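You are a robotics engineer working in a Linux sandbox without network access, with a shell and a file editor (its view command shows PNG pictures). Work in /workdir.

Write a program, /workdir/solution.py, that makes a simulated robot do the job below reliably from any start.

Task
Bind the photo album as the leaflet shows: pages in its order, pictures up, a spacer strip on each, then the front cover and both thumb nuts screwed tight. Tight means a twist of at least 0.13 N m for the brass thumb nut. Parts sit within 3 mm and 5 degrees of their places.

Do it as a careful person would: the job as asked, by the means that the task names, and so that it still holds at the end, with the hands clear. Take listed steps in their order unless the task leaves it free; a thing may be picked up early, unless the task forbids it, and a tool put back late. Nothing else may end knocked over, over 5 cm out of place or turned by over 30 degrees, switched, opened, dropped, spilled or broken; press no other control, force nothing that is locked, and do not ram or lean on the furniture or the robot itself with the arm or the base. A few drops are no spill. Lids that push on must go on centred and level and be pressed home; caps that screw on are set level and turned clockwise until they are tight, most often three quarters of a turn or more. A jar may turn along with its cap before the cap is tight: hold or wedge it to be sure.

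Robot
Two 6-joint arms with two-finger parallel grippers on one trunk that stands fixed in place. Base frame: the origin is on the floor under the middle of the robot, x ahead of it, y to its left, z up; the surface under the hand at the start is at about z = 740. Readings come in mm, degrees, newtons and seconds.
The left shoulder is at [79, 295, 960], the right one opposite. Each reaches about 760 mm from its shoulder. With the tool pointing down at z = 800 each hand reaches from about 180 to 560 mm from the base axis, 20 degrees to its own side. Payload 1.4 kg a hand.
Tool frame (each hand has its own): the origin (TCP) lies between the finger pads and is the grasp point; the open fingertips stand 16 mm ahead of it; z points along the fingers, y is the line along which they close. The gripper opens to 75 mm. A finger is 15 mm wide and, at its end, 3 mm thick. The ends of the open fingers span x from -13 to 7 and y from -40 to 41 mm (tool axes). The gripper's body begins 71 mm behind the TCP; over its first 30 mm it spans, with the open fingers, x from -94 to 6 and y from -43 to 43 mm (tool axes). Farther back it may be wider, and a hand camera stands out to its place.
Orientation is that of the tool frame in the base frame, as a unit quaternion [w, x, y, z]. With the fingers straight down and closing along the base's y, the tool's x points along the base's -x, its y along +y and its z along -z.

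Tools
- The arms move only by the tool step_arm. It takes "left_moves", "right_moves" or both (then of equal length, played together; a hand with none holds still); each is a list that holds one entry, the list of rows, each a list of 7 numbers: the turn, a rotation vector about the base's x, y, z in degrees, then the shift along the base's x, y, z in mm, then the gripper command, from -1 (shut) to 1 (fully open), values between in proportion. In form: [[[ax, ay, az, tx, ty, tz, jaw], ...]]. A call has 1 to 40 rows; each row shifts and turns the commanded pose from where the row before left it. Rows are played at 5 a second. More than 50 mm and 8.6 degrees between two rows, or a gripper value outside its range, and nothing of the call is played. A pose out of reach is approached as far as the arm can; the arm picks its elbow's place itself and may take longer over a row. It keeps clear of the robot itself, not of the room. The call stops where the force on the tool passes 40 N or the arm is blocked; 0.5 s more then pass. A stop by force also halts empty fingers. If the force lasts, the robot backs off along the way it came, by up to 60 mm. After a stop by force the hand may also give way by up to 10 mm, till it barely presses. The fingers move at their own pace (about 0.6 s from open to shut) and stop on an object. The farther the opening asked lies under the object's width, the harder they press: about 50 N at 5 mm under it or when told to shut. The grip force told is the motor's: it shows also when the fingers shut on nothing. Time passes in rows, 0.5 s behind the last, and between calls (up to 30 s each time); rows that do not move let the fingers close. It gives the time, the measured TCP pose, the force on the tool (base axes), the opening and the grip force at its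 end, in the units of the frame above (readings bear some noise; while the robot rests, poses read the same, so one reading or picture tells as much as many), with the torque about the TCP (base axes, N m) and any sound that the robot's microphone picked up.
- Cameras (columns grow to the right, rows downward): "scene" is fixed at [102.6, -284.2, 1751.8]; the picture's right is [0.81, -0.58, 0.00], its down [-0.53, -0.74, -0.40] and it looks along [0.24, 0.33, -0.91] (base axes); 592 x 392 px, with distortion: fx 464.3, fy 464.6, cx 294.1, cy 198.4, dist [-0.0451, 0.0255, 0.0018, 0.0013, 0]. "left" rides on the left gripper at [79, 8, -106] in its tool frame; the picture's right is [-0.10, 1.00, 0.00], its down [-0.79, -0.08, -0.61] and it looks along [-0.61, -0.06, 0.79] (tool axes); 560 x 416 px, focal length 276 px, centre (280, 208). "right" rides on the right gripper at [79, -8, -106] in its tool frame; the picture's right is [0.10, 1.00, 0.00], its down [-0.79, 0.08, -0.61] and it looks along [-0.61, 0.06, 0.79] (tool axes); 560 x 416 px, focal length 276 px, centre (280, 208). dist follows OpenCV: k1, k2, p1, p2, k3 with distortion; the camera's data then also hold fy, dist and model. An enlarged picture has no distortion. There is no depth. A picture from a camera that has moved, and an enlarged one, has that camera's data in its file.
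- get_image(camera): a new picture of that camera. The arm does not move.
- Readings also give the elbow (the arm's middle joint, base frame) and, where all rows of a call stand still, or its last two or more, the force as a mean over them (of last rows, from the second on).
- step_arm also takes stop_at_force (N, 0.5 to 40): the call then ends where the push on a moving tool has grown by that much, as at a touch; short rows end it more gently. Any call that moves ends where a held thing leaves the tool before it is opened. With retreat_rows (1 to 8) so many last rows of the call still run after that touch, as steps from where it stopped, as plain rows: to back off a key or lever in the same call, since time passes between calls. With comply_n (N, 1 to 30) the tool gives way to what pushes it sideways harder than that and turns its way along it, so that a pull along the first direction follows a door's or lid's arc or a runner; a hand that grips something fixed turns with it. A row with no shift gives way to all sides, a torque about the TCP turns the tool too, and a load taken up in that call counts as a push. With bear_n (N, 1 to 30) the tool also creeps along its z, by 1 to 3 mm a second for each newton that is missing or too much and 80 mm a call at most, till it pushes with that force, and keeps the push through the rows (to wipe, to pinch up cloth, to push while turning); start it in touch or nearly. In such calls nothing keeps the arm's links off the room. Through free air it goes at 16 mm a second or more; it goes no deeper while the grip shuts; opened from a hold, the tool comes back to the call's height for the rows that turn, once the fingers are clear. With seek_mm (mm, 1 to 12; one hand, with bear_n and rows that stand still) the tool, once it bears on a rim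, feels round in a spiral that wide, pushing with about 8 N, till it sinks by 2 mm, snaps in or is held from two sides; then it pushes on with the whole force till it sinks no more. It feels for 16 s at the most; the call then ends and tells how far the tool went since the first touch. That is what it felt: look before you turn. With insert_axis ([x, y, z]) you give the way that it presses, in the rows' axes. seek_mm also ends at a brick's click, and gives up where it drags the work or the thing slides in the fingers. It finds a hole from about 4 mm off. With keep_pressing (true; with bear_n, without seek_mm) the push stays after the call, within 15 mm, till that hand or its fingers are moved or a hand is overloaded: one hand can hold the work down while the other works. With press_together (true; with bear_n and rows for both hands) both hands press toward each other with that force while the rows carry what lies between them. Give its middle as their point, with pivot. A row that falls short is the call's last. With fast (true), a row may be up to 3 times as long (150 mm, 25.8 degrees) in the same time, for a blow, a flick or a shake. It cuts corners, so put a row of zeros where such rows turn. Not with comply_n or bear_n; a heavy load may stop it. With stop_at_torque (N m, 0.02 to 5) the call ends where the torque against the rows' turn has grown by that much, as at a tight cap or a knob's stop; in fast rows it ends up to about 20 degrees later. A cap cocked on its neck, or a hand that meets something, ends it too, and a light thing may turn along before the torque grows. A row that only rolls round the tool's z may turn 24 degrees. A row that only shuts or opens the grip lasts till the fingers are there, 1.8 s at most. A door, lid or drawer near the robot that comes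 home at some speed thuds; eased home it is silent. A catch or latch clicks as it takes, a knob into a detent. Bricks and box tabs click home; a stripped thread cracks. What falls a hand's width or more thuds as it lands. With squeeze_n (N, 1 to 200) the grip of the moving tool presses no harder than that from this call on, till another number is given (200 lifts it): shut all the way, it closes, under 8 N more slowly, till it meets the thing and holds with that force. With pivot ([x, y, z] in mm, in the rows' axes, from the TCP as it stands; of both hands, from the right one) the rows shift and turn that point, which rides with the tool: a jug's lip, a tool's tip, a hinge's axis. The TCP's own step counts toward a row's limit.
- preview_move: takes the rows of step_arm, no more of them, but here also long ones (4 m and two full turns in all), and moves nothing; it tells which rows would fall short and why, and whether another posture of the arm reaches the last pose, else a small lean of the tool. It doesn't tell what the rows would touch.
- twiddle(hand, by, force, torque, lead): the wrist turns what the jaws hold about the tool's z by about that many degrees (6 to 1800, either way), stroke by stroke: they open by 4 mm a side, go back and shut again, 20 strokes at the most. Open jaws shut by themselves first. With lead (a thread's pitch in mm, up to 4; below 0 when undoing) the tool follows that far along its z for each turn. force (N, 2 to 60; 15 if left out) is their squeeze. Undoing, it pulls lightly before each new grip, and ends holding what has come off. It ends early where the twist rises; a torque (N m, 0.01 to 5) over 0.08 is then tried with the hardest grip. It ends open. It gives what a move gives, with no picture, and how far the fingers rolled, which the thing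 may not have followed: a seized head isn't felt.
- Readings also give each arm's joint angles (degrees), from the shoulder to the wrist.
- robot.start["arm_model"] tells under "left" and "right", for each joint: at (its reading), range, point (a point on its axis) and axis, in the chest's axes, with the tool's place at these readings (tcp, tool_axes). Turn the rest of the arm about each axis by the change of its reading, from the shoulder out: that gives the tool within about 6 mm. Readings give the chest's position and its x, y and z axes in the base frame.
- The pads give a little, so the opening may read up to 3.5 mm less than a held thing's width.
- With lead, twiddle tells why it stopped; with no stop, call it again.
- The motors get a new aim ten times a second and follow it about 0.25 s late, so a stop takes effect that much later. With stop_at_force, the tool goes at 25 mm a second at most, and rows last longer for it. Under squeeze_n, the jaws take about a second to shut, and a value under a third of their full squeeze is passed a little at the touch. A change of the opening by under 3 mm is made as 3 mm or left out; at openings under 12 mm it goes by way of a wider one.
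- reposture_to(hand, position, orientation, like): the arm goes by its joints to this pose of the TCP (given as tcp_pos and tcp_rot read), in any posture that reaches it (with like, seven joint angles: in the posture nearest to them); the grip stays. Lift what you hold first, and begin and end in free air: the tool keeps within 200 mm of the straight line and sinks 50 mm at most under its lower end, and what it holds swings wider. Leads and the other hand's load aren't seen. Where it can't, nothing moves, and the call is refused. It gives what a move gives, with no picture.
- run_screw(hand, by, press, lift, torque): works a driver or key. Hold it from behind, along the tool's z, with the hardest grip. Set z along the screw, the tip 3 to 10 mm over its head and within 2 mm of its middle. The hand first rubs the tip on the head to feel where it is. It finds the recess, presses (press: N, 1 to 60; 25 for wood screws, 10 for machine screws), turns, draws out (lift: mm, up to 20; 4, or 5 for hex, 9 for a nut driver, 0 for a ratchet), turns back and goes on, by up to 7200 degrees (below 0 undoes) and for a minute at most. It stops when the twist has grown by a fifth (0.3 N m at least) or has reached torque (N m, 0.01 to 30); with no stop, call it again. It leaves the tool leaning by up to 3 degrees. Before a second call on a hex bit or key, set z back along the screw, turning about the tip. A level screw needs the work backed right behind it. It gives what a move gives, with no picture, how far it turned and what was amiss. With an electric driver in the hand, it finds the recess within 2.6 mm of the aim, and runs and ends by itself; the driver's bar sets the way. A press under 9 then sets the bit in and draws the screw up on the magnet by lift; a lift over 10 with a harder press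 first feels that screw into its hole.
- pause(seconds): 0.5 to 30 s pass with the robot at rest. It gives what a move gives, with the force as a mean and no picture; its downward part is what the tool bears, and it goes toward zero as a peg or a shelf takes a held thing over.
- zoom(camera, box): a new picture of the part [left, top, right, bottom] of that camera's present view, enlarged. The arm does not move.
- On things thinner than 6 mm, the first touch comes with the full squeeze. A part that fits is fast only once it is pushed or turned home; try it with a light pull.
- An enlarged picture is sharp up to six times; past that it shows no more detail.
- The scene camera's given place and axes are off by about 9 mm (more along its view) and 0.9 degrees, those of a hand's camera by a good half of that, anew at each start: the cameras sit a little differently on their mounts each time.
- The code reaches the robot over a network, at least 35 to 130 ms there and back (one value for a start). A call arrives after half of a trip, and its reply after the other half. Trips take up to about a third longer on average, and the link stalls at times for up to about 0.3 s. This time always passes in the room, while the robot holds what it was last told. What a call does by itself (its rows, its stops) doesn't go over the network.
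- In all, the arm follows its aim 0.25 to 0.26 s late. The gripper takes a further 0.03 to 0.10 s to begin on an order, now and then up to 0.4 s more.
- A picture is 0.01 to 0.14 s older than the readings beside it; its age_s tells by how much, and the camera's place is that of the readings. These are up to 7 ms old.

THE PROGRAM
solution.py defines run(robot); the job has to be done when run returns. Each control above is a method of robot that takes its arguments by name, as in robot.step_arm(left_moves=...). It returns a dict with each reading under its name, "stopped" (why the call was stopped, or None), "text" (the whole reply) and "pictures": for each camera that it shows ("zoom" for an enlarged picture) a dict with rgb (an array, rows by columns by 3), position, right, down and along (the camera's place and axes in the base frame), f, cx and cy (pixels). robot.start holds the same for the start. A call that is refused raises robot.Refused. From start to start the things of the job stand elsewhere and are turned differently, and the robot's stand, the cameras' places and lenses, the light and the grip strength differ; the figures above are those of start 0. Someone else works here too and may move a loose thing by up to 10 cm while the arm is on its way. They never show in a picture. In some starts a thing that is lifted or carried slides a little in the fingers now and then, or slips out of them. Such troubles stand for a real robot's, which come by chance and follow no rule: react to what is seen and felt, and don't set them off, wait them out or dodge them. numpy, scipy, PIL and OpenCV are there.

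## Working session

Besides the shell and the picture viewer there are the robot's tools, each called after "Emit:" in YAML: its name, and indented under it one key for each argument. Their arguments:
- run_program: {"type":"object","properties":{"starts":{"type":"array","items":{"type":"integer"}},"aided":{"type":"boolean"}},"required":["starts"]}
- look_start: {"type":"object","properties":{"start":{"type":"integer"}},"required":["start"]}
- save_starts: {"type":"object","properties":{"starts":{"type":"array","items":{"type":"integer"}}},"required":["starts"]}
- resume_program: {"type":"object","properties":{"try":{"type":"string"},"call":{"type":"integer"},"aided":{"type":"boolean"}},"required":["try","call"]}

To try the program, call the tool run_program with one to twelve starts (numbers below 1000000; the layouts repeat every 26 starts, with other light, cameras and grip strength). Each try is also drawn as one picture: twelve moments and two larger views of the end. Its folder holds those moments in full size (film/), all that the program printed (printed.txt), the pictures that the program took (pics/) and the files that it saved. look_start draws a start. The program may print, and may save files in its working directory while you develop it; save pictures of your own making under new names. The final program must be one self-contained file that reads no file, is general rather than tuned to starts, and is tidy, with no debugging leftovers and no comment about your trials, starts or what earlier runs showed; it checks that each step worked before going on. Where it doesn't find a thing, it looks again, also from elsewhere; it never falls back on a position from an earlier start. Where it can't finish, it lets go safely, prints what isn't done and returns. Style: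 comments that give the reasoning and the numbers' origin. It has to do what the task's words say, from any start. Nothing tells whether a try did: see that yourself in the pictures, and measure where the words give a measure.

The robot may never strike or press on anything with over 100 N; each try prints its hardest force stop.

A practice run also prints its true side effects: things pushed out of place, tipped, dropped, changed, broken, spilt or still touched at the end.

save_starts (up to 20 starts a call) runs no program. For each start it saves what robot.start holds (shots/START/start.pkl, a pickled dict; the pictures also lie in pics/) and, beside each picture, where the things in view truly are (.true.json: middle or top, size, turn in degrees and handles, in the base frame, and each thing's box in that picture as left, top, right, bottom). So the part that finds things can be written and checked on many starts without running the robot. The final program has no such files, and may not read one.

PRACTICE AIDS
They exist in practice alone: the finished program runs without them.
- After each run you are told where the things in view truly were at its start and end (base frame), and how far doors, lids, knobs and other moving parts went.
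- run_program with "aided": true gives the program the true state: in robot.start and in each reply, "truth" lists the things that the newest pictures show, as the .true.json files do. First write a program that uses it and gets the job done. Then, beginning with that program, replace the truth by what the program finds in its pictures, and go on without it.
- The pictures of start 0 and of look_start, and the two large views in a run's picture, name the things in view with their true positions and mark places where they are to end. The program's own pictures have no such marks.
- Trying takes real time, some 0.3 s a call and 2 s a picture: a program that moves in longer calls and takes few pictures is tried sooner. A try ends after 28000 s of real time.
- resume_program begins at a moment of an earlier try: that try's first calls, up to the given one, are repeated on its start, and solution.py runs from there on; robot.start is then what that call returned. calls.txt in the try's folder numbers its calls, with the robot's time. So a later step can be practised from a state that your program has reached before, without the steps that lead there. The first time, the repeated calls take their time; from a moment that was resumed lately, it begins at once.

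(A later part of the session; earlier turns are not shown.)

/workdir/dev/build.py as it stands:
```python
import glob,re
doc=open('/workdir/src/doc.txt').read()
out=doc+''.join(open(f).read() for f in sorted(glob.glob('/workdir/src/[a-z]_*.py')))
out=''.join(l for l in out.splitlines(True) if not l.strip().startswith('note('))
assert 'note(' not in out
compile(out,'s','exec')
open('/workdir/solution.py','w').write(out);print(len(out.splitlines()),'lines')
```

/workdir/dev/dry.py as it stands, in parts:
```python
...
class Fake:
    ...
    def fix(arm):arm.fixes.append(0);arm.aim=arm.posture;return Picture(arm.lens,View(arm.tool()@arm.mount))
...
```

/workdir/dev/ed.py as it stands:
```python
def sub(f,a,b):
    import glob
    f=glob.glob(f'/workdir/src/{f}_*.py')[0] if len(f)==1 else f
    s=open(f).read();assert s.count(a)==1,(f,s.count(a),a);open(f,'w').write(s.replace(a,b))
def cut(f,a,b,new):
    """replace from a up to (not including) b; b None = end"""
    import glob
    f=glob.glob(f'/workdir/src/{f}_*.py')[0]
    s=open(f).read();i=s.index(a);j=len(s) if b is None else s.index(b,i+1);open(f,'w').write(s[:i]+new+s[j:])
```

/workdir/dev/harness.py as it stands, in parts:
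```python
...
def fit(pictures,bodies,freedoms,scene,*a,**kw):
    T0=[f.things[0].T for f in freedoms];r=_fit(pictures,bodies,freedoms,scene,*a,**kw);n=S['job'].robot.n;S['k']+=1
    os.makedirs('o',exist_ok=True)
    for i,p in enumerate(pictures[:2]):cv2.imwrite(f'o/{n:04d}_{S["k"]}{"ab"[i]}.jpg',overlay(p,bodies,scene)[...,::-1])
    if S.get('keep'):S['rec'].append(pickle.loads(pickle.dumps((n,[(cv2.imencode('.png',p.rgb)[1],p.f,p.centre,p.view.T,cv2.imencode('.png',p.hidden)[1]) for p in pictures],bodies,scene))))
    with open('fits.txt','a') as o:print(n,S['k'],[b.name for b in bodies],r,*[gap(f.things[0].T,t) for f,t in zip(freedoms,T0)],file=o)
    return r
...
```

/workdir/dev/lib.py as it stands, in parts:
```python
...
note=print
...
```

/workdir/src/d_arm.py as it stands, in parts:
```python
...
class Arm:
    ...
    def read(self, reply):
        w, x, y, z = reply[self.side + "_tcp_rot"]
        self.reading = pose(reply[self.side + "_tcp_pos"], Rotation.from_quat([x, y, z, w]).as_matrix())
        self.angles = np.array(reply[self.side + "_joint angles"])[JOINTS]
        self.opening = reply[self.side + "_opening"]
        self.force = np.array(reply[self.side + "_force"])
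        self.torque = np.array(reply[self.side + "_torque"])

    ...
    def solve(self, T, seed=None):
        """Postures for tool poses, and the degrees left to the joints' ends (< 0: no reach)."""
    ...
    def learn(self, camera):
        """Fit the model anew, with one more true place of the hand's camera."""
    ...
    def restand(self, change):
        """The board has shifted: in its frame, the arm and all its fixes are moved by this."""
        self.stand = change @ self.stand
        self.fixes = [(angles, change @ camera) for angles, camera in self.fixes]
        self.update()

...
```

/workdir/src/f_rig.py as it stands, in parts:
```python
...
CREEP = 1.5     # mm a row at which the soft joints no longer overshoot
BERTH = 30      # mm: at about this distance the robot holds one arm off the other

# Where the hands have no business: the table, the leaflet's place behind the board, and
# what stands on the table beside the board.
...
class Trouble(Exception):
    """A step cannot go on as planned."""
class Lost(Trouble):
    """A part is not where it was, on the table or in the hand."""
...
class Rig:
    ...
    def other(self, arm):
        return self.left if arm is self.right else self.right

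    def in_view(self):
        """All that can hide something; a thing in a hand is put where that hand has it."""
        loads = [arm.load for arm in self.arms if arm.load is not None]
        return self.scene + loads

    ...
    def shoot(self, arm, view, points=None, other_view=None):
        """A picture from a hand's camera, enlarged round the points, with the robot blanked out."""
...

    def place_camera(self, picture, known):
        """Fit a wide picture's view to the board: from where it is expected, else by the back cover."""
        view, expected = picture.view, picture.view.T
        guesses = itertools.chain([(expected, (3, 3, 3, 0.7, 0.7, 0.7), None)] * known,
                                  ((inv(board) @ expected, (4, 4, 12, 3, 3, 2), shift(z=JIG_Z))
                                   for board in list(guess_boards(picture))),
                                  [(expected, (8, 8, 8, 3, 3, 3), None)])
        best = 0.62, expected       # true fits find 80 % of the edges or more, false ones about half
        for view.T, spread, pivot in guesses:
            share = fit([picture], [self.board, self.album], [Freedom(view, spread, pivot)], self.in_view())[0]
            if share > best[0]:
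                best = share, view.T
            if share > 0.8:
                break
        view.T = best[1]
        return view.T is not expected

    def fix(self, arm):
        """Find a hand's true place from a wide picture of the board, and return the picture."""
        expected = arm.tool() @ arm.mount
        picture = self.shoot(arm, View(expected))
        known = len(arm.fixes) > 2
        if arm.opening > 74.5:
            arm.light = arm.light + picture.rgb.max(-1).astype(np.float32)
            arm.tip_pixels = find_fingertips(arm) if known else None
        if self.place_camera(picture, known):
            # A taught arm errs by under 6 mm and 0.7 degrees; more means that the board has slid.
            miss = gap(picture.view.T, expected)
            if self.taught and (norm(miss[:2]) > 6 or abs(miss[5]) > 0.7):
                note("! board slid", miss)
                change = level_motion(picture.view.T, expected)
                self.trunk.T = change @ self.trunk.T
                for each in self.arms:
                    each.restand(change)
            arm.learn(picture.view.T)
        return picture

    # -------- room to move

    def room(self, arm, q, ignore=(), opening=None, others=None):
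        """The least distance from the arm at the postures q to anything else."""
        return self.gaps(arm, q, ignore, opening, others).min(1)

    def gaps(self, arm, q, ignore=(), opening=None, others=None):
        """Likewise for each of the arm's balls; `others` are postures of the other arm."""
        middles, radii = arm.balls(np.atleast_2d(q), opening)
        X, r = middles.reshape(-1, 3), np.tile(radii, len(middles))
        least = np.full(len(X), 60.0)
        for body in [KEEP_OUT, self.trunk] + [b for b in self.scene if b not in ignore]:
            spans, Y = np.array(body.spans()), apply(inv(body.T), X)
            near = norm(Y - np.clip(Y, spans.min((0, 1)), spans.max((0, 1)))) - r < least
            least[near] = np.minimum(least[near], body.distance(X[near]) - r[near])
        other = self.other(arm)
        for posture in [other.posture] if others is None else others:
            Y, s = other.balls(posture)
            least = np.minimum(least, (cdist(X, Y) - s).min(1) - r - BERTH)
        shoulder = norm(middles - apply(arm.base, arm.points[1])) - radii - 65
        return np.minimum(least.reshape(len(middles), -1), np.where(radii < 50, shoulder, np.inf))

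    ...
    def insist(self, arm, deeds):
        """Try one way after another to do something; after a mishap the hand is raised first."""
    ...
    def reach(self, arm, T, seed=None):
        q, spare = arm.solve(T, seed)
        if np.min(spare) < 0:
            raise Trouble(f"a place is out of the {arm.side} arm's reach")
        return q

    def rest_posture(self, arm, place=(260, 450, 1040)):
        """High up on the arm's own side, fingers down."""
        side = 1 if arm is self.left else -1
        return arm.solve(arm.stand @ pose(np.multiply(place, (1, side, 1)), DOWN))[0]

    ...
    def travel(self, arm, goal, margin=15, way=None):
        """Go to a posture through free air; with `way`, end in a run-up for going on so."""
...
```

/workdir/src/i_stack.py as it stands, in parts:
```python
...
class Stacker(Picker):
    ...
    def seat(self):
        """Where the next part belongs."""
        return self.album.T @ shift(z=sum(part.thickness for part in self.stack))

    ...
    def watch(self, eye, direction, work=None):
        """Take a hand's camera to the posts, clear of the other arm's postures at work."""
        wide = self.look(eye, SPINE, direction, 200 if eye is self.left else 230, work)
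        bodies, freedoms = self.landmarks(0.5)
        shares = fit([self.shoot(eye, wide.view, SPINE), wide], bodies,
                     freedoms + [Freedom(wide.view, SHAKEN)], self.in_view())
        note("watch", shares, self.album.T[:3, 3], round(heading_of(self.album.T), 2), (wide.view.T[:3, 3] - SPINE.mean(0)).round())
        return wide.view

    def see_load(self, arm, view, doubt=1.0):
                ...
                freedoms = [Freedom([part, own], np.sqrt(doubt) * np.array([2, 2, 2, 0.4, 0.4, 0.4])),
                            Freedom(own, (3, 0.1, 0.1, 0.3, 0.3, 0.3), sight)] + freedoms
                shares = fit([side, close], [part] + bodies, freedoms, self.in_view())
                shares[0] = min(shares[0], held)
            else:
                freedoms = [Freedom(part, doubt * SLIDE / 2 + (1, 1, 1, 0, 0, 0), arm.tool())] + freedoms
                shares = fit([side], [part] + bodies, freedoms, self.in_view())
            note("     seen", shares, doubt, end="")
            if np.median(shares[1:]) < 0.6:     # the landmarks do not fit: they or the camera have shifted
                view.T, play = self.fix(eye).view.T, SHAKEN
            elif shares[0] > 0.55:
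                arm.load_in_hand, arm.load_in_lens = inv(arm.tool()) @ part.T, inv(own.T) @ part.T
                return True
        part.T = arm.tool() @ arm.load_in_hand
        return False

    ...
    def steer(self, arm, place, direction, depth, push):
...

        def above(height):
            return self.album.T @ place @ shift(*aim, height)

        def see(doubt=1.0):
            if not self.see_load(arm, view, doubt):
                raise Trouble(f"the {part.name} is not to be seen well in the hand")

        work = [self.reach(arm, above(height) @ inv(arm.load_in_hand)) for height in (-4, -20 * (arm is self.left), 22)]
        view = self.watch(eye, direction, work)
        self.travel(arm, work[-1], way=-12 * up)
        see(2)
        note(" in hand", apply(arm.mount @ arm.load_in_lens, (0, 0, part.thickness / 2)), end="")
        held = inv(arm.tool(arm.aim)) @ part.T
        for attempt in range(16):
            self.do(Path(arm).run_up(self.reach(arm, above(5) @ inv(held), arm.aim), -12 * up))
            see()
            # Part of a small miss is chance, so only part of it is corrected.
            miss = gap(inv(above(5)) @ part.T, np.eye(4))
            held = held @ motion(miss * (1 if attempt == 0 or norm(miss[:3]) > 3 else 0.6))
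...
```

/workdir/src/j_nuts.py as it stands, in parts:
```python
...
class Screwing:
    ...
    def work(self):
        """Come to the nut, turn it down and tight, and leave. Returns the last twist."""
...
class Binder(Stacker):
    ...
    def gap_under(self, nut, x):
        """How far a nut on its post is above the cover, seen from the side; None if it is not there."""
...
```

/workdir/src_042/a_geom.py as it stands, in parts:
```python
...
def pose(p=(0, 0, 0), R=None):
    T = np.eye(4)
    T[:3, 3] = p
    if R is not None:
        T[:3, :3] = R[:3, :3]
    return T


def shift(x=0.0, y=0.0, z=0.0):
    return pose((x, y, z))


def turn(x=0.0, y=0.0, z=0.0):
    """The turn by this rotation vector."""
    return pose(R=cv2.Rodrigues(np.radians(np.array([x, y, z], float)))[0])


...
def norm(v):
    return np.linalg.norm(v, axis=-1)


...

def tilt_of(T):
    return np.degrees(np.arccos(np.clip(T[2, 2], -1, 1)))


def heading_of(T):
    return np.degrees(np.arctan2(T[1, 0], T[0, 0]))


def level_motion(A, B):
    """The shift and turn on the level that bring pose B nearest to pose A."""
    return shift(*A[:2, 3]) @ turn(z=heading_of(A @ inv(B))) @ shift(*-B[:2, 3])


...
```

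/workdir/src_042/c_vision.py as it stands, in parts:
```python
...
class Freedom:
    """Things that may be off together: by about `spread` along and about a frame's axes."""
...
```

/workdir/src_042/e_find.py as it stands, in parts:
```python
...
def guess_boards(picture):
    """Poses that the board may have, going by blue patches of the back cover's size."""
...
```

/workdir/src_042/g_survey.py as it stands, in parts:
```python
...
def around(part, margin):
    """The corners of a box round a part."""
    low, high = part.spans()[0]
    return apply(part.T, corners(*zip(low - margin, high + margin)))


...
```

```bash
cd /workdir; cat src/j_nuts.py; cat dev/dry.py; cat dev/full.py; cat dev/harness.py
```

```text
# ---------------------------------------------------------------- the thumb nuts
# The hand cannot stand upright over the farther post, so it swings round a nut on a cone,
# stroke by stroke.

PITCH = 1.0         # mm a turn: the posts are M6
LEAD_IN = 4.4       # mm that a nut drops over its post before the thread takes it
TWIST = 0.2         # N m to be felt: the 0.13 asked for and a margin for the readings' error


class Screwing:
    """The left hand's strokes round one post."""

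    def __init__(self, rig, x):
        self.rig, self.arm = rig, rig.left
        self.tip = rig.album.T @ shift(x, 0, POST_HEIGHT)
        self.home = (inv(self.tip) @ rig.seat())[2, 3]      # the nut's height when it is down
        self.height = -LEAD_IN
        self.free = []          # twists read while the nut ran free: the joints' friction feigns them
        # Weigh long strokes against a small lean. Clockwise, the heading falls.
        headings, spans = np.arange(80, -141, -5), {}
        for lean in LEANS:
            q, spare = self.arm.solve(np.array([self.tip @ shift(z=z) @ nut_grip(lean, heading)
                                                for z in (self.home, 8) for heading in headings]))
            roomy = rig.room(self.arm, q, [*rig.stack, *rig.nuts_on.values(), rig.album], 40, []) > 10
            for run in blobs(((spare > 4) & roomy).reshape(2, -1).all(0)[None], 8)[:1]:
                spans[lean] = headings[run[:, 0]]
        if not spans:
            raise Trouble("there is no room to turn a thumb nut")
        self.lean = max(spans, key=lambda lean: min(np.ptp(spans[lean]), 150) - 2.2 * lean)
        span = spans[self.lean]
        extra = max(0, len(span) - 37) // 2         # half a turn is enough
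        self.first, self.last = span[extra], span[-1 - extra]
        self.middle = (self.first + self.last) / 2

    @property
    def heading(self):
        return heading_of(inv(self.tip) @ self.arm.tool(self.arm.aim) @ inv(nut_grip(self.lean)))

    def tool(self, heading, above=0.0):
        return self.tip @ shift(z=self.height + above) @ nut_grip(self.lean, heading)

    def swing(self, path, heading, above):
        for between in np.linspace(self.heading, heading, int(abs(heading - self.heading) / 7) + 2)[1:]:
            path.to(self.arm.solve(self.tool(between, above), path.aim)[0], 50)
        return path

    def regrip(self, squeeze):
        path = self.swing(Path(self.arm).grip(34).rest(2), self.first, 1.5)
        self.rig.do(path.along((0, 0, -1)).rest(1).grip(0).rest(4), squeeze_n=squeeze)
        if abs(self.arm.opening - 2 * NUT_RADIUS) > 4:
            raise Lost("the thumb nut is not on its post")

    def twist(self, heading):
        """Turn the nut on to this heading, bearing down a little, and return the twist felt.

        None if the move was cut short, as it is when the pads slip far round a nut that stands.
        """
        self.height = max(self.home, self.height - PITCH * (self.heading - heading) / 360)
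        if self.rig.play(self.swing(Path(self.arm), heading, -1.5)):
            return None
        lever = (self.arm.tool()[:3, 3] - self.tip[:3, 3]) / 1000
        return (self.arm.torque + np.cross(lever, self.arm.force))[2]

    def stroke(self, squeeze, headings):
        """Take a new hold and turn through the headings, yielding the twist at each."""
        self.regrip(squeeze)
        return itertools.takewhile(lambda felt: felt is not None, map(self.twist, headings))

    def run_down(self):
        """Turn till the nut meets the cover."""
        stops = np.linspace(self.first, self.last, 4)[1:]
        turns = (self.height - self.home) / PITCH + 1
        for _ in range(int(turns * 360 / (self.first - self.last)) + 1):
            felt = np.array(list(self.stroke(28, stops)))       # so the pads slip at about 0.19 N m
            note("stroke", round(self.height, 1), felt, self.arm.force, self.arm.opening)
            if len(felt) < len(stops):
                return
            if self.height > self.home + 1 or not self.free:
                self.free.append(felt)
            if len(self.free) > 3 and (felt - np.median(self.free, 0))[1:].mean() > 0.09:
                return

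    def tighten(self):
        """Go on in small steps with the full squeeze; returns the twist that it ends with."""
        felt, friction = [0, 0, 0], max(0, np.median(self.free or 0.07))
        for _ in range(3):
            for twist in self.stroke(200, np.arange(self.first - 6, self.last, -6)):
                felt.append(twist - friction)
                if min(felt[-3:]) > TWIST:
                    note("tight", np.array(felt[3:]), round(friction, 2))
                    return np.median(felt[-3:])
        note("not tight", np.array(felt[3:]), round(friction, 2))
        return np.median(felt[-10:])

    def arrive(self):
        self.rig.park(self.rig.right)
        self.rig.hover(self.arm, self.tool(self.middle, 30))
        self.rig.do(Path(self.arm).grip(40).line(self.tool(self.middle, 2), 6))

    def leave(self):
        path = self.swing(Path(self.arm).grip(36).rest(2), self.middle, 3)
        self.rig.play(path.along((0, 0, 35)).grip(75))

    def work(self):
        """Come to the nut, turn it down and tight, and leave. Returns the last twist."""
        self.arrive()
        try:
            if self.height > self.home + 1:
                self.run_down()
            return self.tighten()
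        finally:
            self.leave()


class Binder(Stacker):
    def __init__(self, robot):
        super().__init__(robot)
        self.nuts_on, self.screwings = {}, {}       # by the x of their posts
        self.to_do = ["finding the parts and reading the leaflet", "all of the binding"]

    def set_nut(self, nut, x):
        arm = self.left
        self.thread(arm, nut_on_tip(x), (0.3, -1, 0.7), LEAD_IN, 1)
        self.let_go(arm, self.album.T @ shift(x, 0, POST_HEIGHT - LEAD_IN))
        self.nuts_on[x] = nut
        self.play(Path(arm).grip(36).rest(2).along((0, 0, 30)))
        self.screwings[x] = Screwing(self, x)
        self.screw_tight(x)

    def gap_under(self, nut, x):
        """How far a nut on its post is above the cover, seen from the side; None if it is not there."""
        view = self.watch(self.left, (0, 1, 0.7))
        close = self.shoot(self.left, view, around(nut, 15))
        nut.T = self.seat() @ shift(x, 0, 2)
        share = fit([close], [nut], [Freedom(nut, (0.4, 0.4, 4, 0.5, 0.5, 0))], self.in_view())[0]
        note("nut gap", (inv(self.seat()) @ nut.T)[:3, 3], share)
        return (inv(self.seat()) @ nut.T)[2, 3] if share > 0.5 else None

    def screw_tight(self, x):
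        hand = self.screwings[x]
        for _ in range(6):
            hand.tip = self.album.T @ shift(x, 0, POST_HEIGHT)
            twist = self.insist(self.left, [hand.work] * 3)
            space = self.gap_under(self.nuts_on[x], x)
            if space is None:
                raise Lost("the thumb nut is not on its post")
            hand.height = hand.home + max(space, 0)
            if space < 1.5 and twist > 0.15:
                print(f"A thumb nut is down on the cover and takes a twist of {twist:.2f} N m.")
                return
        raise Trouble("a thumb nut does not come tight")

    def fit_loose(self, stock, make, take, put):
        """Take a strip or nut and put it on; one that has been moved or has slipped is found anew."""
        levels = [RAIL_Z, MAT_Z, self.seat()[2, 3] + 2]
        part = stock.pop(0) if stock else self.search_for(make, TRAY.mean(0), levels)
        for _ in range(6):
            try:
                self.insist(self.left, [partial(take, part)] * 3)
                return put(part)
            except Lost as why:
                print(f"Looking again, as {why}.")
                self.left.load = None
                self.scene = [body for body in self.scene if body is not part]
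                part = self.search_for(make, part.T[:3, 3], levels)
        raise Trouble(f"the {part.name} gets lost again and again")

    def fit_sheet(self, sheet):
        """Take a sheet and put it on; one that slips as it is lifted falls back into its rack."""
        (grip, slope), in_rack = self.plan_sheet(sheet), sheet.T
        note("slope", slope)
        for _ in range(3):
            try:
                self.insist(self.right, [partial(self.take_sheet, sheet, grip)] * 3)
                return self.lay_sheet(sheet, slope)
            except Lost as why:
                print(f"Looking again, as {why}.")
                if self.right.load is not None:
                    self.let_go(self.right, in_rack)
        raise Trouble(f"the {sheet.name} gets lost again and again")

    def fit_spacer(self):
        self.fit_loose(self.spacers, make_spacer, self.take_spacer, self.lay_spacer)

    def fit_nut(self, x):
        self.fit_loose(self.nuts, make_nut, partial(self.take_nut, x=x), partial(self.set_nut, x=x))

    def plan(self):
        """The steps of the leaflet, as pairs of a name and a deed."""
        self.take_stock()
        steps = []
        for colour in self.read_leaflet():
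            steps += [(f"the {colour} page", partial(self.fit_sheet, self.sheets[colour])),
                      ("its spacer strip", self.fit_spacer)]
        return steps + [("the front cover", partial(self.fit_sheet, self.sheets["navy"])),
                        ("the farther thumb nut", partial(self.fit_nut, POST_X)),
                        ("the nearer thumb nut", partial(self.fit_nut, -POST_X)),
                        ("trying the first nut again", partial(self.screw_tight, POST_X))]

    def bind(self):
        self.to_do, deeds = map(list, zip(*self.plan()))
        for deed in deeds:
            deed()
            self.to_do.pop(0)

    def stand_clear(self, arm):
        """Put back what a hand still holds, and take it out of the way."""
        if arm.load is not None and arm.opening > 0.4 * arm.load.width:
            self.travel(arm, self.reach(arm, shift(z=45) @ arm.taken_at), way=DESCENT)
            self.play(Path(arm).line(arm.taken_at, 4), stop_at_force=10)
            self.let_go(arm, arm.load.T)
            self.do(Path(arm).grip(min(75, arm.opening + 25)).rest(2).along((0, 0, 50)))
        arm.load = None
        self.park(arm)


def run(robot):
    binder = Binder(robot)
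    try:
        binder.bind()
        print("The album is bound.")
    except (Trouble, robot.Refused) as why:
        print(f"Stopped, as {why}. Not done: {', '.join(binder.to_do)}.")
    for arm in binder.arms:
        try:
            binder.stand_clear(arm)
        except (Trouble, robot.Refused) as why:
            print(f"The {arm.side} hand is not clear, as {why}.")
import lib,json,sys
from lib import *
LAY=(0,3,1,4,15,19,8,5,2,21)
class Fake:
    Refused=ValueError
    def __init__(s,st):
        s.start=st;s.a={h:Arm(st,h) for h in('left','right')};s.last=dict(st);s.last['stopped']=None;s.last['text']='';s.t=0;s.n=0
    def step_arm(s,**kw):
        s.n+=1
        for h,a in s.a.items():
            for r in kw.get(h+'_moves',[[]])[0]:
                assert norm(r[:3])<=8.6 and norm(r[3:6])<=50 and abs(r[6])<=1
                a.command=pose(a.command[:3,3]+r[3:6],turn(*r[:3])@a.command);q,m=a.solve(a.command,a.angles);s.t+=.2
                if norm(gap(a.tool(q),a.command)[:3])>3:print('  short',h,q)
                a.angles=q;a.opening=37.5*(r[6]+1)
            x,y,z,w=Rotation.from_matrix(a.command[:3,:3]).as_quat()
            s.last.update({h+'_tcp_pos':a.command[:3,3],h+'_tcp_rot':[w,x,y,z],h+'_joint angles':np.insert(a.angles,2,0),h+'_opening':max(a.opening,20.5 if h=='left' else 2.5)})
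        return s.last
    def get_image(s,camera):return s.start
    def zoom(s,camera,box):return dict(pictures=dict(zoom=s.start['pictures'][camera]))
def make(s,cls):
    st=pickle.load(open(f'/workdir/shots/{s}/start.pkl','rb'));r=cls(Fake(st))
    th=json.load(open(f'/workdir/shots/{s}/pics/000_scene.true.json'))['things']
    t=[x for x in th if 'front' in x['name']][0]['centre'];A=np.array([t[0]+105,t[1]+335,0])
    for a in r.arms:a.stand=pose(-A);a.update()
    r.trunk.T=pose(-A);r.A=A;r.find_board=lambda:None
    def fix(arm):arm.fixes.append(0);arm.aim=arm.posture;return Picture(arm.lens,View(arm.tool()@arm.mount))
    r.fix=fix
    def name(u,p):
        r.sheets=u
        r.scene=[b for b in r.scene if b not in r.sheets]
        r.sheets={c:make_sheet(c,b.T) for b,c in zip(r.sheets,('orange','pink','green','yellow','purple','navy'))};r.scene+=r.sheets.values()
    r.name_sheets=name
    def spot(arm,p,make,level,count):
        level=level[0]
        P=[make(shift(*(np.array(x['centre'])-A)[:2],level)) for x in th if ('nut' if make is make_nut else 'spacer') in x['name']]
        if make is make_spacer:P=[make(shift(x,y,level)) for x,y in((20,135),(20,195),(20,255),(-115,205),(-115,260))]
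        elif len(P)<2:P=[make(shift(-130,y,level)) for y in(80,140)]
        r.scene+=P[:count];return P[:count]
    r.spot=spot
    def leaf():r.scene.append(make_leaflet(leaflet_pose(195,0,749,12*(-1)**s)));return ['pink','yellow','green','orange','purple']
    r.read_leaflet=leaf;r.gap_under=lambda n,x:(r.watch(r.left,(0,1,.7)),0)[1]
    return r
lib.fit=lambda p,b,*a,**k:np.ones(len(b))
lib.TWIST=-1;lib.note=lambda *a,**k:None
_t=Screwing.tighten
def tg(s):print('  strokes',s.lean,s.first,s.last,end='');s.free=[0];_t(s);return .3
Screwing.tighten=tg;Screwing.run_down=lambda s:0;lib.print=lambda *a:None
if __name__=='__main__':
    import traceback
    for s in map(int,sys.argv[1:]) if sys.argv[1:] else LAY:
        j=make(s,Binder);t=time.time();pk=j.park
        j.park=lambda a:(print('  park',a.side[0],len(j.to_do),end=''),pk(a))
        try:
            j.bind();j.stack.pop();j.press_home(j.sheets['navy']);[j.stand_clear(a) for a in j.arms]
        except Trouble as e:print(e,j.to_do[0],[f.name for f in traceback.extract_tb(e.__traceback__)][2:])
        print('\n',s,j.A,round(j.robot.t),round(time.time()-t,1),flush=True)
import sys; sys.path.insert(0,'/workdir/dev')
from harness import *
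@guarded
def run(robot): full(robot)
import lib,os
from lib import *
class Count:
    def __init__(s,r,n=0):s.r=r;s.n=n;s.start=r.start;s.Refused=r.Refused;s.last=None
    def __getattr__(s,k):
        f=getattr(s.r,k)
        def g(**kw):
            s.n+=1;s.last=f(**kw)
            for l in s.last['text'].splitlines():
                if 'sound' in l or 'heard' in l:print('! call',s.n,l[:120])
            return s.last
        return g
S=dict(job=None,quiet=False,k=0)
_fit=lib.fit
def fit(pictures,bodies,freedoms,scene,*a,**kw):
    T0=[f.things[0].T for f in freedoms];r=_fit(pictures,bodies,freedoms,scene,*a,**kw);n=S['job'].robot.n;S['k']+=1
    os.makedirs('o',exist_ok=True)
    for i,p in enumerate(pictures[:2]):cv2.imwrite(f'o/{n:04d}_{S["k"]}{"ab"[i]}.jpg',overlay(p,bodies,scene)[...,::-1])
    if S.get('keep'):S['rec'].append(pickle.loads(pickle.dumps((n,[(cv2.imencode('.png',p.rgb)[1],p.f,p.centre,p.view.T,cv2.imencode('.png',p.hidden)[1]) for p in pictures],bodies,scene))))
    with open('fits.txt','a') as o:print(n,S['k'],[b.name for b in bodies],r,*[gap(f.things[0].T,t) for f,t in zip(freedoms,T0)],file=o)
    return r
lib.fit=fit
def begin(robot,cls):
    S['job']=j=cls(Count(robot));return j
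def snap(j,name,**extra):
    r=j.robot;j.robot=None;pickle.dump((j.__dict__,r.start,r.n,extra),open(f'{name}.pkl','wb'));j.robot=r;print('SNAP',name,r.n)
def load(robot,cls,path):
    d,st,n,extra=pickle.load(open('/workdir/runs/'+path+'.pkl','rb'));c=Count(robot,n);c.start=st;j=cls(c);j.__dict__.update(d);j.robot=c;S['job']=j;return j,extra
def truth(j,word):
    return [(t['name'][:6],t.get('centre'),t.get('yaw'),t.get('tilt'),t.get('foot_top_z')) for t in j.robot.get_image(camera='scene')['truth'] if word in t['name']]
def keep(p,name):cv2.imwrite(f'{name}.png',p.rgb[...,::-1])

def unrec(path):
    out=[]
    for n,ps,bodies,scene in pickle.load(open('/workdir/runs/'+path+'/rec.pkl','rb')):
        P=[]
        for im,f,c,T,h in ps:
            p=Picture(dict(rgb=cv2.imdecode(im,1),f=f,cx=c[0]+.5,cy=c[1]+.5),View(T));p.hidden=cv2.imdecode(h,0);P.append(p)
        out.append((n,P,bodies,scene))
    return out
def guarded(f):
    def run(robot):
        S['rec']=[]
        import contextlib,traceback
        with open('log.txt','w') as o:
            try:
                with contextlib.redirect_stdout(o):f(robot)
            except Exception as e:traceback.print_exc(file=o);print('FAILED',repr(e))
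        pickle.dump(S['rec'],open('rec.pkl','wb'))
    return run

def tstate(j):
    A=None;out=[]
    T=j.robot.get_image(camera='scene').get('truth',[])
    return ' '.join(f"{t['name'].replace('album ','')[:6]}{[int(c) for c in t['centre']]}/{t['tilt']}" for t in T if any(w in t['name'] for w in('page','spacer','cover','nut')))
def full(robot,frm=None,upto=99):
    """whole job with snapshots after each step; frm='RUN/k' resumes"""
    if frm:
        j,x=load(robot,Binder,frm);k0=x['k'];order=x['order']
        j.take_stock=lambda:None;j.read_leaflet=lambda:order
        steps=j.plan();del j.take_stock,j.read_leaflet
    else:
        j=begin(robot,Binder);steps=j.plan();k0=0;order=[n.split()[1] for n,_ in steps[:10:2]];print(order);snap(j,'0',k=0,order=order)
    for k in range(k0,min(upto,len(steps))):
        print('==',k,steps[k][0],j.robot.n);steps[k][1]();snap(j,str(k+1),k=k+1,order=order)
    if upto>14:
        for a in j.arms:j.stand_clear(a)
        print('DONE')
    return j
```

```bash
cd /workdir; ls runs | tail -14; d=$(ls -d runs/046*107*); grep -n -B6 -A6 "board slid" $d/log.txt | cut -c1-260; cat dev/lib.py
```

```text
044_start83
045_start83
046_start104
046_start105
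046_start106
046_start107
046_start108
046_start109
046_start110
046_start112
046_start119
046_start123
046_start125
046_start126
41-in rack 0.74 [-0.78 -0.32  0.   -2.23  0.   -0.12]
42-opening yellow page 4.1
43-watch [0.94 0.87 0.91] [ -0.07  64.   785.  ] 0.35 [  3.  91. 204.]
44-     seen [0.89 0.74 0.   0.44] 2     seen [0.93 0.95 0.   0.5 ] 5     seen [0.92 0.95 0.   0.43] 7Trying again, as the yellow page is not to be seen well in the hand.
45-watch [0.84 0.64 0.15] [ -0.57  65.44 785.  ] 0.2 [-65.  75. 224.]
46-     seen [0.92 0.92 0.2  0.54] 2     seen [0.93 0.9  0.2  0.4 ] 5     seen [0.93 0.9  0.2  0.38] 7Trying again, as the yellow page is not to be seen well in the hand.
47:! board slid [ -2.16 -11.47   0.89   0.01  -0.45   0.15]
48-watch [0.56 0.34 0.28] [ -0.6   65.74 785.  ] 0.32 [ 64.  71. 221.]
49:     seen [0.88 0.32 0.04 0.53] 2! board slid [ 0.37 11.23  0.38  0.15 -0.15 -0.07]
50-     seen [0.86 0.95 0.   0.68] 5 in hand [ 47.64  -0.38 126.16]     seen [0.9  0.63 0.4  0.65] 1.0 miss [ 0.16  1.35  0.74 -0.13 -0.66 -0.17]
51-     seen [0.97 0.91 0.38 0.32] 1.0     seen [0.97 0.87 0.79 0.28] 3.0 miss [ 0.42  0.04 -0.31 -0.37 -0.31 -0.11]
52-     seen [0.95 0.84 0.74 0.48] 1.0 down [ 1.01  0.92 -0.52  0.97  1.81  1.71] [1.05 1.08] [-1.4  0.6  2.2]
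53-     seen [0.96 0.84 0.81 0.9 ] 1.0 down [-0.49 -0.22 -7.28 -0.52  0.76 -5.8 ] [2.41 2.79] [-0.3  0.   0.3]
54-yellow page seated 0 [ 0.17  0.49 -0.06 -0.17 -0.27 -0.21] 0.81
55-yellow page seated 23 [ 1.08  0.29 22.29  9.07  0.17 -0.49] 0.42
# development view of the program: all parts in one namespace
import glob as _g,sys as _s
for _f in sorted(_g.glob(getattr(_s,'SRC','/workdir/src')+'/[a-z]_*.py')): exec(compile(open(_f).read(),_f,'exec'))
import pickle,time
note=print
np.set_printoptions(precision=2,suppress=True,linewidth=170)
def overlay(pic,bodies,scene,S=1.5,mask=True):
    im=pic.rgb.copy()
    im=cv2.resize(im,None,fx=S,fy=S,interpolation=cv2.INTER_CUBIC)
    if mask:
        cs,_=cv2.findContours(cv2.resize(pic.hidden,im.shape[1::-1]),cv2.RETR_LIST,cv2.CHAIN_APPROX_NONE);cv2.drawContours(im,cs,-1,(0,200,255),1)
    if bodies:
        e=Edges(pic,bodies,scene)
        if len(e.u):
            o,w=e.candidates(3);ok=((abs(o)<1.3)&(w>0)).any(1)
            for u,k,t in zip(e.u,ok,e.telling):cv2.circle(im,tuple(np.round(((u+.5)*S-.5)*8).astype(int)),7,(0,255,0) if k else(255,0,0) if t else (255,160,160),-1,cv2.LINE_AA,3)
    return im
def sheet(ims,cols,f='/workdir/v/a.png',size=None):
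    if size:ims=[cv2.resize(i,size,interpolation=cv2.INTER_AREA) for i in ims]
    h=max(i.shape[0] for i in ims);w=max(i.shape[1] for i in ims);M=np.zeros((h*-(-len(ims)//cols),w*cols,3),np.uint8)
    for k,i in enumerate(ims):M[k//cols*h:k//cols*h+i.shape[0],k%cols*w:k%cols*w+i.shape[1]]=i
    cv2.imwrite(f,M[...,::-1])
```

```bash
cd /workdir; d=$(ls -d runs/046*107*); grep -n "^[0-9]* [0-9]* \['board', 'back cover'\] " $d/fits.txt | sed -n 14,42p | cut -c1-200; grep -h "seen" runs/046*106*/log.txt | tail -22 | cut -c1-220
```

```text
49:44 49 ['board', 'back cover'] [0.92 0.  ] [ 0.75 -0.27 -0.75 -0.1   0.02  0.02]
50:47 50 ['board', 'back cover'] [0.92 0.9 ] [-0.05  0.87 -0.14  0.05 -0.15 -0.36]
57:50 57 ['board', 'back cover'] [0. 0.] [0. 0. 0. 0. 0. 0.]
58:50 58 ['board', 'back cover'] [0. 0.] [0. 0. 0. 0. 0. 0.]
60:53 60 ['board', 'back cover'] [0.93 0.75] [ 0.6   1.84 -0.57 -0.08 -0.24 -0.47]
62:59 62 ['board', 'back cover'] [0.98 0.97] [ 0.37  0.49  0.74  0.12  0.13 -0.05]
63:60 63 ['board', 'back cover'] [0.92 0.99] [0.06 0.36 0.   0.   0.   0.01] [-0.05  0.71 -0.14 -0.11 -0.02  0.01]
65:63 65 ['board', 'back cover'] [0.92 0.78] [-0.15  1.55 -0.12 -0.11  0.02 -0.04]
75:81 75 ['board', 'back cover'] [0.95 0.82] [ 0.24 -0.86  0.01  0.22  0.19  0.1 ]
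79:91 79 ['board', 'back cover'] [0.94 0.86] [-2.89  0.33  0.75 -0.08 -0.14 -0.05]
99:121 99 ['board', 'back cover'] [0.91 0.75] [ 0.65 -0.97 -2.12  0.23 -0.28 -0.12]
101:127 101 ['board', 'back cover'] [0.94 0.76] [ 1.12  1.96 -0.11  0.08  0.23  0.04]
104:131 104 ['board', 'back cover'] [0.95 0.  ] [-0.32  0.97  0.07  0.08 -0.01  0.04]
106:133 106 ['board', 'back cover'] [0.95 0.  ] [-0.11  1.09 -0.02  0.07  0.02  0.04]
108:135 108 ['board', 'back cover'] [0.95 0.  ] [ 0.02  1.03 -0.01  0.08  0.04  0.03]
109:139 109 ['board', 'back cover'] [0.85 0.35] [ 0.44  0.17 -0.63  0.1  -0.26  0.06]
112:143 112 ['board', 'back cover'] [0.83 0.  ] [ 0.42  0.06 -0.1   0.07 -0.26  0.04]
114:145 114 ['board', 'back cover'] [0.82 0.  ] [ 0.39  0.11 -0.14  0.06 -0.23  0.03]
116:147 116 ['board', 'back cover'] [0.83 0.  ] [ 0.34  0.07 -0.17  0.07 -0.23  0.04]
117:151 117 ['board', 'back cover'] [0.67 0.24] [-2.28 -7.69 -0.87 -0.77 -0.5   0.11]
118:151 118 ['board', 'back cover'] [0.23 0.07] [10.62 -1.1   8.43 -2.28  4.03 -4.04]
119:151 119 ['board', 'back cover'] [0.68 0.42] [ -2.16 -11.47   0.89   0.01  -0.45   0.15]
122:155 122 ['board', 'back cover'] [0.76 0.78] [ 0.59  4.13  0.26  0.19 -0.11 -0.08]
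123:155 123 ['board', 'back cover'] [0.16 0.56] [-23.65  -3.88  41.86  -1.21  -3.6   -3.83]
124:155 124 ['board', 'back cover'] [0.93 0.11] [ 0.37 11.23  0.38  0.15 -0.15 -0.07]
128:161 128 ['board', 'back cover'] [0.93 0.74] [-0.2   2.24 -0.14 -0.13 -0.22  0.04]
134:171 134 ['board', 'back cover'] [0.94 0.52] [ 1.94 -0.3  -0.35  0.29  0.06  0.09]
138:181 138 ['board', 'back cover'] [0.92 0.79] [-1.72 -0.44  0.99 -0.23 -0.17 -0.2 ]
152:202 152 ['board', 'back cover'] [0.9 0. ] [ 1.81  1.26 -0.54  0.16 -0.13 -0.24]
     seen [0.95 0.86 0.48 0.93] 1.0 miss [ 0.02  0.2  -0.74 -0.27  0.11 -0.13]
     seen [0.95 0.91 0.57 0.86] 1.0 down [-0.78 -0.32 -7.38 -0.78 -0.42 -7.55] [1.74 1.68] [-0.4  1.6  0.9]
     seen [0.85 0.95 0.71 0.93] 2 in hand [-2.75 -0.14 14.03]     seen [0.83 0.84 0.76 0.92] 1.0 miss [-2.39 -0.48 -3.53 -0.45 -0.3   0.31]
     seen [0.82 0.93 0.7  0.91] 1.0 miss [ 0.7  -0.1   0.28 -0.42  0.05 -0.18]
     seen [0.76 0.93 0.61 0.95] 1.0 down [ 2.5  -1.16 -0.18] [0.22] [ 1.2 -0.1  3.1]
     seen [0.84 0.93 0.65 0.96] 1.0 miss [-0.54  0.36  0.58 -0.42  0.5   0.1 ]
     seen [0.77 0.92 0.49 0.94] 1.0 down [ 2.81 -1.34 -0.24] [0.22] [ 1.3 -0.9  2.9]
     seen [0.83 0.93 0.67 0.93] 1.0 miss [ 0.58  0.53 -0.07 -0.04  0.55 -0.22]
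     seen [0.84 0.92 0.73 0.91] 1.0 down [ 1.94 -0.99 -0.28] [0.1] [1.7 0.3 3.2]
     seen [0.84 0.94 0.83 0.93] 1.0 miss [1.18 0.13 2.29 0.09 1.   0.26]
     seen [0.85 0.82 0.84 0.88] 1.0 miss [-1.78  0.13 -2.47 -0.08  0.7   0.33]
     seen [0.83 0.94 0.79 0.94] 1.0 miss [ 1.3  -1.35  0.77  0.16  0.3  -0.16]
     seen [0.8  0.94 0.81 0.94] 1.0 miss [ 1.81 -0.28  2.44  0.07 -0.36 -0.26]
     seen [0.84 0.88 0.83 0.89] 1.0 miss [-1.82  0.24 -1.88  0.03  0.28  0.39]
     seen [0.8  0.84 0.8  0.94] 1.0 miss [ 0.59  0.21 -0.12 -0.08  0.05 -0.06]
     seen [0.8  0.88 0.92 0.91] 1.0 down [ 2.14 -1.48 -0.34] [-0.23] [ 1.1 -1.5  2. ]
     seen [0.85 0.9  0.83 0.91] 1.0 miss [-1.43 -1.49 -1.25  0.08  0.84  0.18]
     seen [0.79 0.93 0.79 0.91] 1.0 miss [ 2.33  0.27  3.33  0.32  0.08 -0.24]
     seen [0.83 0.9  0.82 0.91] 1.0 miss [-0.82  1.31 -0.04  0.   -0.17  0.07]
     seen [0.82 0.89 0.84 0.89] 1.0 miss [-1.42 -0.56 -2.26 -0.24  0.21  0.52]
     seen [0.79 0.9  0.84 0.91] 1.0 miss [-0.62 -0.54 -0.44  0.03  0.13  0.18]
     seen [0.78 0.85 0.83 0.89] 1.0 down [-0.08  0.56 -4.68] [0.45] [1.3 1.1 0.5]
```

```bash
cd /workdir; tail -30 runs/046*106*/log.txt | cut -c1-260; cat dev/R dev/L
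```

```text
    ~~~~~~~~~~~^^^^^^^^^^^^^^^^^^^^^^^^^^^^^^^^^^^^^^
  File "/workdir/src/f_rig.py", line 289, in insist
    return deed()
  File "/workdir/src/h_take.py", line 154, in take_nut
    self.take_lying(nut, nut_grip(lean), 20)
    ~~~~~~~~~~~~~~~^^^^^^^^^^^^^^^^^^^^^^^^^
  File "/workdir/src/h_take.py", line 117, in take_lying
    raise Lost(f"the {part.name} is no longer where it was")
lib.Lost: the thumb nut is no longer where it was

During handling of the above exception, another exception occurred:

Traceback (most recent call last):
  File "/workdir/dev/harness.py", line 47, in run
    with contextlib.redirect_stdout(o):f(robot)
                                       ~^^^^^^^
  File "solution.py", line 4, in run
    def run(robot): full(robot)
                    ~~~~^^^^^^^
  File "/workdir/dev/harness.py", line 65, in full
    print('==',k,steps[k][0],j.robot.n);steps[k][1]();snap(j,str(k+1),k=k+1,order=order)
                                        ~~~~~~~~~~~^^
  File "/workdir/src/j_nuts.py", line 188, in fit_nut
    self.fit_loose(self.nuts, make_nut, partial(self.take_nut, x=x), partial(self.set_nut, x=x))
    ~~~~~~~~~~~~~~^^^^^^^^^^^^^^^^^^^^^^^^^^^^^^^^^^^^^^^^^^^^^^^^^^^^^^^^^^^^^^^^^^^^^^^^^^^^^^
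  File "/workdir/src/j_nuts.py", line 167, in fit_loose
    part = self.search_for(make, part.T[:3, 3], levels)
  File "/workdir/src/h_take.py", line 163, in search_for
    raise Trouble(f"no further {make(np.eye(4)).name} is to be found")
lib.Trouble: no further thumb nut is to be found
#!/bin/bash
# anomalies of a batch
cd /workdir
for r in $(ls runs | grep ^$1); do echo "#### $r $(grep -c '^==' runs/$r/log.txt) steps, calls: $(grep SNAP runs/$r/log.txt | awk '{printf "%d ",$3-p;p=$3}')"; dev/L $r | grep -e '^Looking' -e 'Trying again' -e 'tight \[' -e '^lib\.' -e 'Error' -e DONE -e '! ' | cut -c1-150 | tail -${2:-14}; done
#!/bin/bash
# compact log view
grep -v -e SNAP -e '^spot' /workdir/runs/$1/log.txt | sed -E 's/ +/ /g; s/\[ /[/g; s/ \]/]/g; s/([^0-9])0\./\1./g' | cut -c1-170
```

```bash
cd /workdir; cp -r src src_046; cd dev; python - <<'E'
from ed import *
# ---- A
sub('j','''            raise Lost("the thumb nut is not on its post")

    def twist''','''            raise Trouble("the fingers have missed the thumb nut")

    def twist''')
cut('j','''        view = self.watch(self.left, (0, 1, 0.7))
''','''    def screw_tight''','''        for aside in ASIDE[:3]:
            view = self.watch(self.left, (0, 1, 0.7) + aside)
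            nut.T = self.seat() @ shift(x, 0, 2)
            close = self.shoot(self.left, view, around(nut, 15))
            share = fit([close], [nut], [Freedom(nut, (0.4, 0.4, 4, 0.5, 0.5, 0))], self.in_view())[0]
            note("nut gap", (inv(self.seat()) @ nut.T)[:3, 3], share)
            if share > 0.5:
                return (inv(self.seat()) @ nut.T)[2, 3]
        raise Lost("the thumb nut is not on its post")

''')
sub('j','''"""How far a nut on its post is above the cover, seen from the side; None if it is not there."""''','''"""How far a nut on its post is above the cover, seen from the side."""''')
sub('j','''            twist = self.insist(self.left, [hand.work] * 3)
            space = self.gap_under(self.nuts_on[x], x)
            if space is None:
                raise Lost("the thumb nut is not on its post")
''','''            twist = self.insist(self.left, [hand.work, lambda: 0])      # none counts after a mishap
            space = self.gap_under(self.nuts_on[x], x)
''')
sub('j','''        for _ in range(6):
            hand.tip''','''        for _ in range(8):
            hand.tip''')
# ---- B
sub('f','''        """High up on the arm's own side, fingers down."""
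        side = 1 if arm is self.left else -1
        return arm.solve(arm.stand @ pose(np.multiply(place, (1, side, 1)), DOWN))[0]''','''        """High up on the arm's own side; the lean keeps the wrist off the end of its range."""
        return arm.solve(arm.stand @ shift(290, 450 if arm is self.left else -450, 1040) @ turn(y=-15) @ DOWN)[0]''')
sub('f','def rest_posture(self, arm, place=(260, 450, 1040)):','def rest_posture(self, arm):')
sub('f','''            least = np.minimum(least, (cdist(X, Y) - s).min(1) - r - BERTH)''','''            least = np.minimum(least, (cdist(X, Y) - s).min(1) - r - berth)''')
sub('f','''        other = self.other(arm)
        for posture in [other.posture]''','''        other, berth = self.other(arm), BERTH * np.tile(np.arange(len(radii)) < ARM_BALLS, len(middles))
        for posture in [other.posture]''')
sub('i','''        view = self.watch(eye, direction, work)
        self.travel(arm, work[-1], way=-12 * up)
''','''        view, watching = self.watch(eye, direction, work), eye.angles
        self.travel(arm, work[-1], way=-12 * up)
        if abs(eye.angles - watching).max() > 2:        # it had to make way
            view = self.watch(eye, direction, work)
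''')
# ---- C
sub('i','''            if np.median(shares[1:]) < 0.6:     # the landmarks do not fit: they or the camera have shifted
''','''            # Where neither the board nor what lies on it fits, they or the camera have shifted.
            if max(shares[1], shares[2:].min()) < 0.6:
''')
cut('f','''    def place_camera''','''    def fix(''','''    def place_camera(self, picture, known):
        """Fit a wide picture's view to the board: from where it is expected, else by the back cover.

        Returns the share of the board's edges found: 80 % or more if true, about half if false.
        """
        view, expected = picture.view, picture.view.T
        guesses = itertools.chain([(expected, (3, 3, 3, 0.7, 0.7, 0.7), None)] * known,
                                  ((inv(board) @ expected, (4, 4, 12, 3, 3, 2), shift(z=JIG_Z))
                                   for board in list(guess_boards(picture))),
                                  [(expected, (8, 8, 8, 3, 3, 3), None)])
        best, place = 0, expected
        for view.T, spread, pivot in guesses:
            share = fit([picture], [self.board, self.album], [Freedom(view, spread, pivot)], self.in_view())[0]
            if share > max(best, LIKELY):
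                best, place = share, view.T
            if share > SURE:
                break
        view.T = place
        return best

''')
sub('f','''        Returns the share of the board's edges found: 80 % or more if true, about half if false.
''','''        Returns the share of the board's edges that were found, or 0 where no fit is likely.
''')
cut('f','''        if self.place_camera(picture, known):
''','''    # -------- room to move''','''        share = self.place_camera(picture, known)
        # A taught arm errs by under 6 mm and 0.7 degrees; more means a false fit or a board that has slid.
        miss = gap(picture.view.T, expected)
        if self.taught and (norm(miss[:2]) > 6 or abs(miss[5]) > 0.7):
            note("! board slid", miss, share)
            if share < SURE:
                picture.view.T = expected
                return picture
            change = level_motion(picture.view.T, expected)
            self.trunk.T = change @ self.trunk.T
            for each in self.arms:
                each.restand(change)
        if share:
            arm.learn(picture.view.T)
        return picture

''')
sub('f','''BERTH = 30      # mm: at about this distance the robot holds one arm off the other
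''','''BERTH = 30      # mm: at about this distance the robot holds one arm off the other
LIKELY, SURE = 0.62, 0.8    # a true fit finds nine tenths of the board's edges, a false one about half
''')
E
python dry.py 0 15 8 2 21 19
```

```text
  park r 3  strokes 14 65 -120  park r 2  strokes 14 60 -120  park r 1  strokes 14 65 -120  park l 0  park r 0
 0 [435.  45.   0.] 599 27.2
  park r 3  strokes 14 65 -115  park r 2  strokes 14 65 -115  park r 1  strokes 14 65 -115  park l 0  park r 0
 15 [485.  95.   0.] 577 24.6
  park r 3  strokes 38 20 -80  park r 2  strokes 26 35 -100  park r 1  strokes 38 20 -80  park l 0  park r 0
 8 [535. -55.   0.] 601 27.9
  park r 3  strokes 32 45 -85  park r 2  strokes 14 65 -120  park r 1  strokes 32 45 -85  park l 0  park r 0
 2 [535.  45.   0.] 590 24.6
  park r 3  strokes 26 55 -85  park r 2  strokes 14 65 -115  park r 1  strokes 26 55 -85  park l 0  park r 0
 21 [535.  95.   0.] 587 26.0
  park r 3  strokes 14 70 -110  park r 2  strokes 14 70 -115  park r 1  strokes 14 70 -110  park l 0  park r 0
 19 [485. 145.   0.] 580 25.3
```

```bash
cd /workdir/dev; python - <<'E'
from ed import *
sub('i','''        shares = fit([self.shoot(eye, wide.view, SPINE), wide], bodies,
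                     freedoms + [Freedom(wide.view, SHAKEN)], self.in_view())
        note("watch", shares, ''','''        close = self.shoot(eye, wide.view, SPINE)
        fit([close, wide], bodies, freedoms + [Freedom(wide.view, SHAKEN)], self.in_view())
        note("watch", ''')
sub('i','''        work = [self.reach(arm, above(height) @ inv(arm.load_in_hand)) for height in (-4, -20 * (arm is self.left), 22)]
''','''        # The watching hand has to leave room for all of the way down; strips are taken 20 mm down.
        heights = (-4, -20 * (arm is self.left), 22)
        work = [self.reach(arm, above(height) @ inv(arm.load_in_hand)) for height in heights]
''')
E
cat > /workdir/src/doc.txt <<'E'
"""Bind the photo album: five pages with a spacer strip on each, the front cover, two thumb nuts.

1. Both hands look round. Models of the kit are fitted to the edges in their pictures; this
   finds the board, the parts and the leaflet's order, and shows how the arms' readings err.
2. The right hand brings the sheets, the left one the strips and nuts. While one hand threads
   a part onto the posts, the other one's camera watches, and then sees that it lies home.
3. The left hand turns each nut down till it takes the twist that is asked for.

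Units are mm, degrees, N and N m.
"""
E
cd /workdir; python dev/build.py; python -m pyflakes solution.py 2>&1 | head; awk 'length>120' solution.py | wc -l; python - <<'E'
import re,ast
s=open('/workdir/solution.py').read();t=ast.parse(s)
names=[n.name for n in ast.walk(t) if isinstance(n,(ast.FunctionDef,ast.ClassDef))]
names+=[n.id for n in ast.walk(t) if isinstance(n,ast.Name) and isinstance(n.ctx,ast.Store)]
names+=[n.attr for n in ast.walk(t) if isinstance(n,ast.Attribute) and isinstance(n.ctx,ast.Store)]
print([n for n in set(names) if len(re.findall(r'\b'+n+r'\b',s))<2])
E
cd dev; python dry.py 5
```

```text
1865 lines
python3.13: No module named pyflakes
0
['tilt_of']
  park r 3  strokes 32 30 -80  park r 2  strokes 14 60 -120  park r 1  strokes 32 30 -80  park l 0  park r 0
 5 [535.  -5.   0.] 604 25.9
```

```bash
cd /workdir/dev; python - <<'E'
from ed import *
cut('a','def tilt_of','def heading_of','')
E
cd ..; python dev/build.py; cp solution.py sol_047.py
```

```text
1861 lines
```

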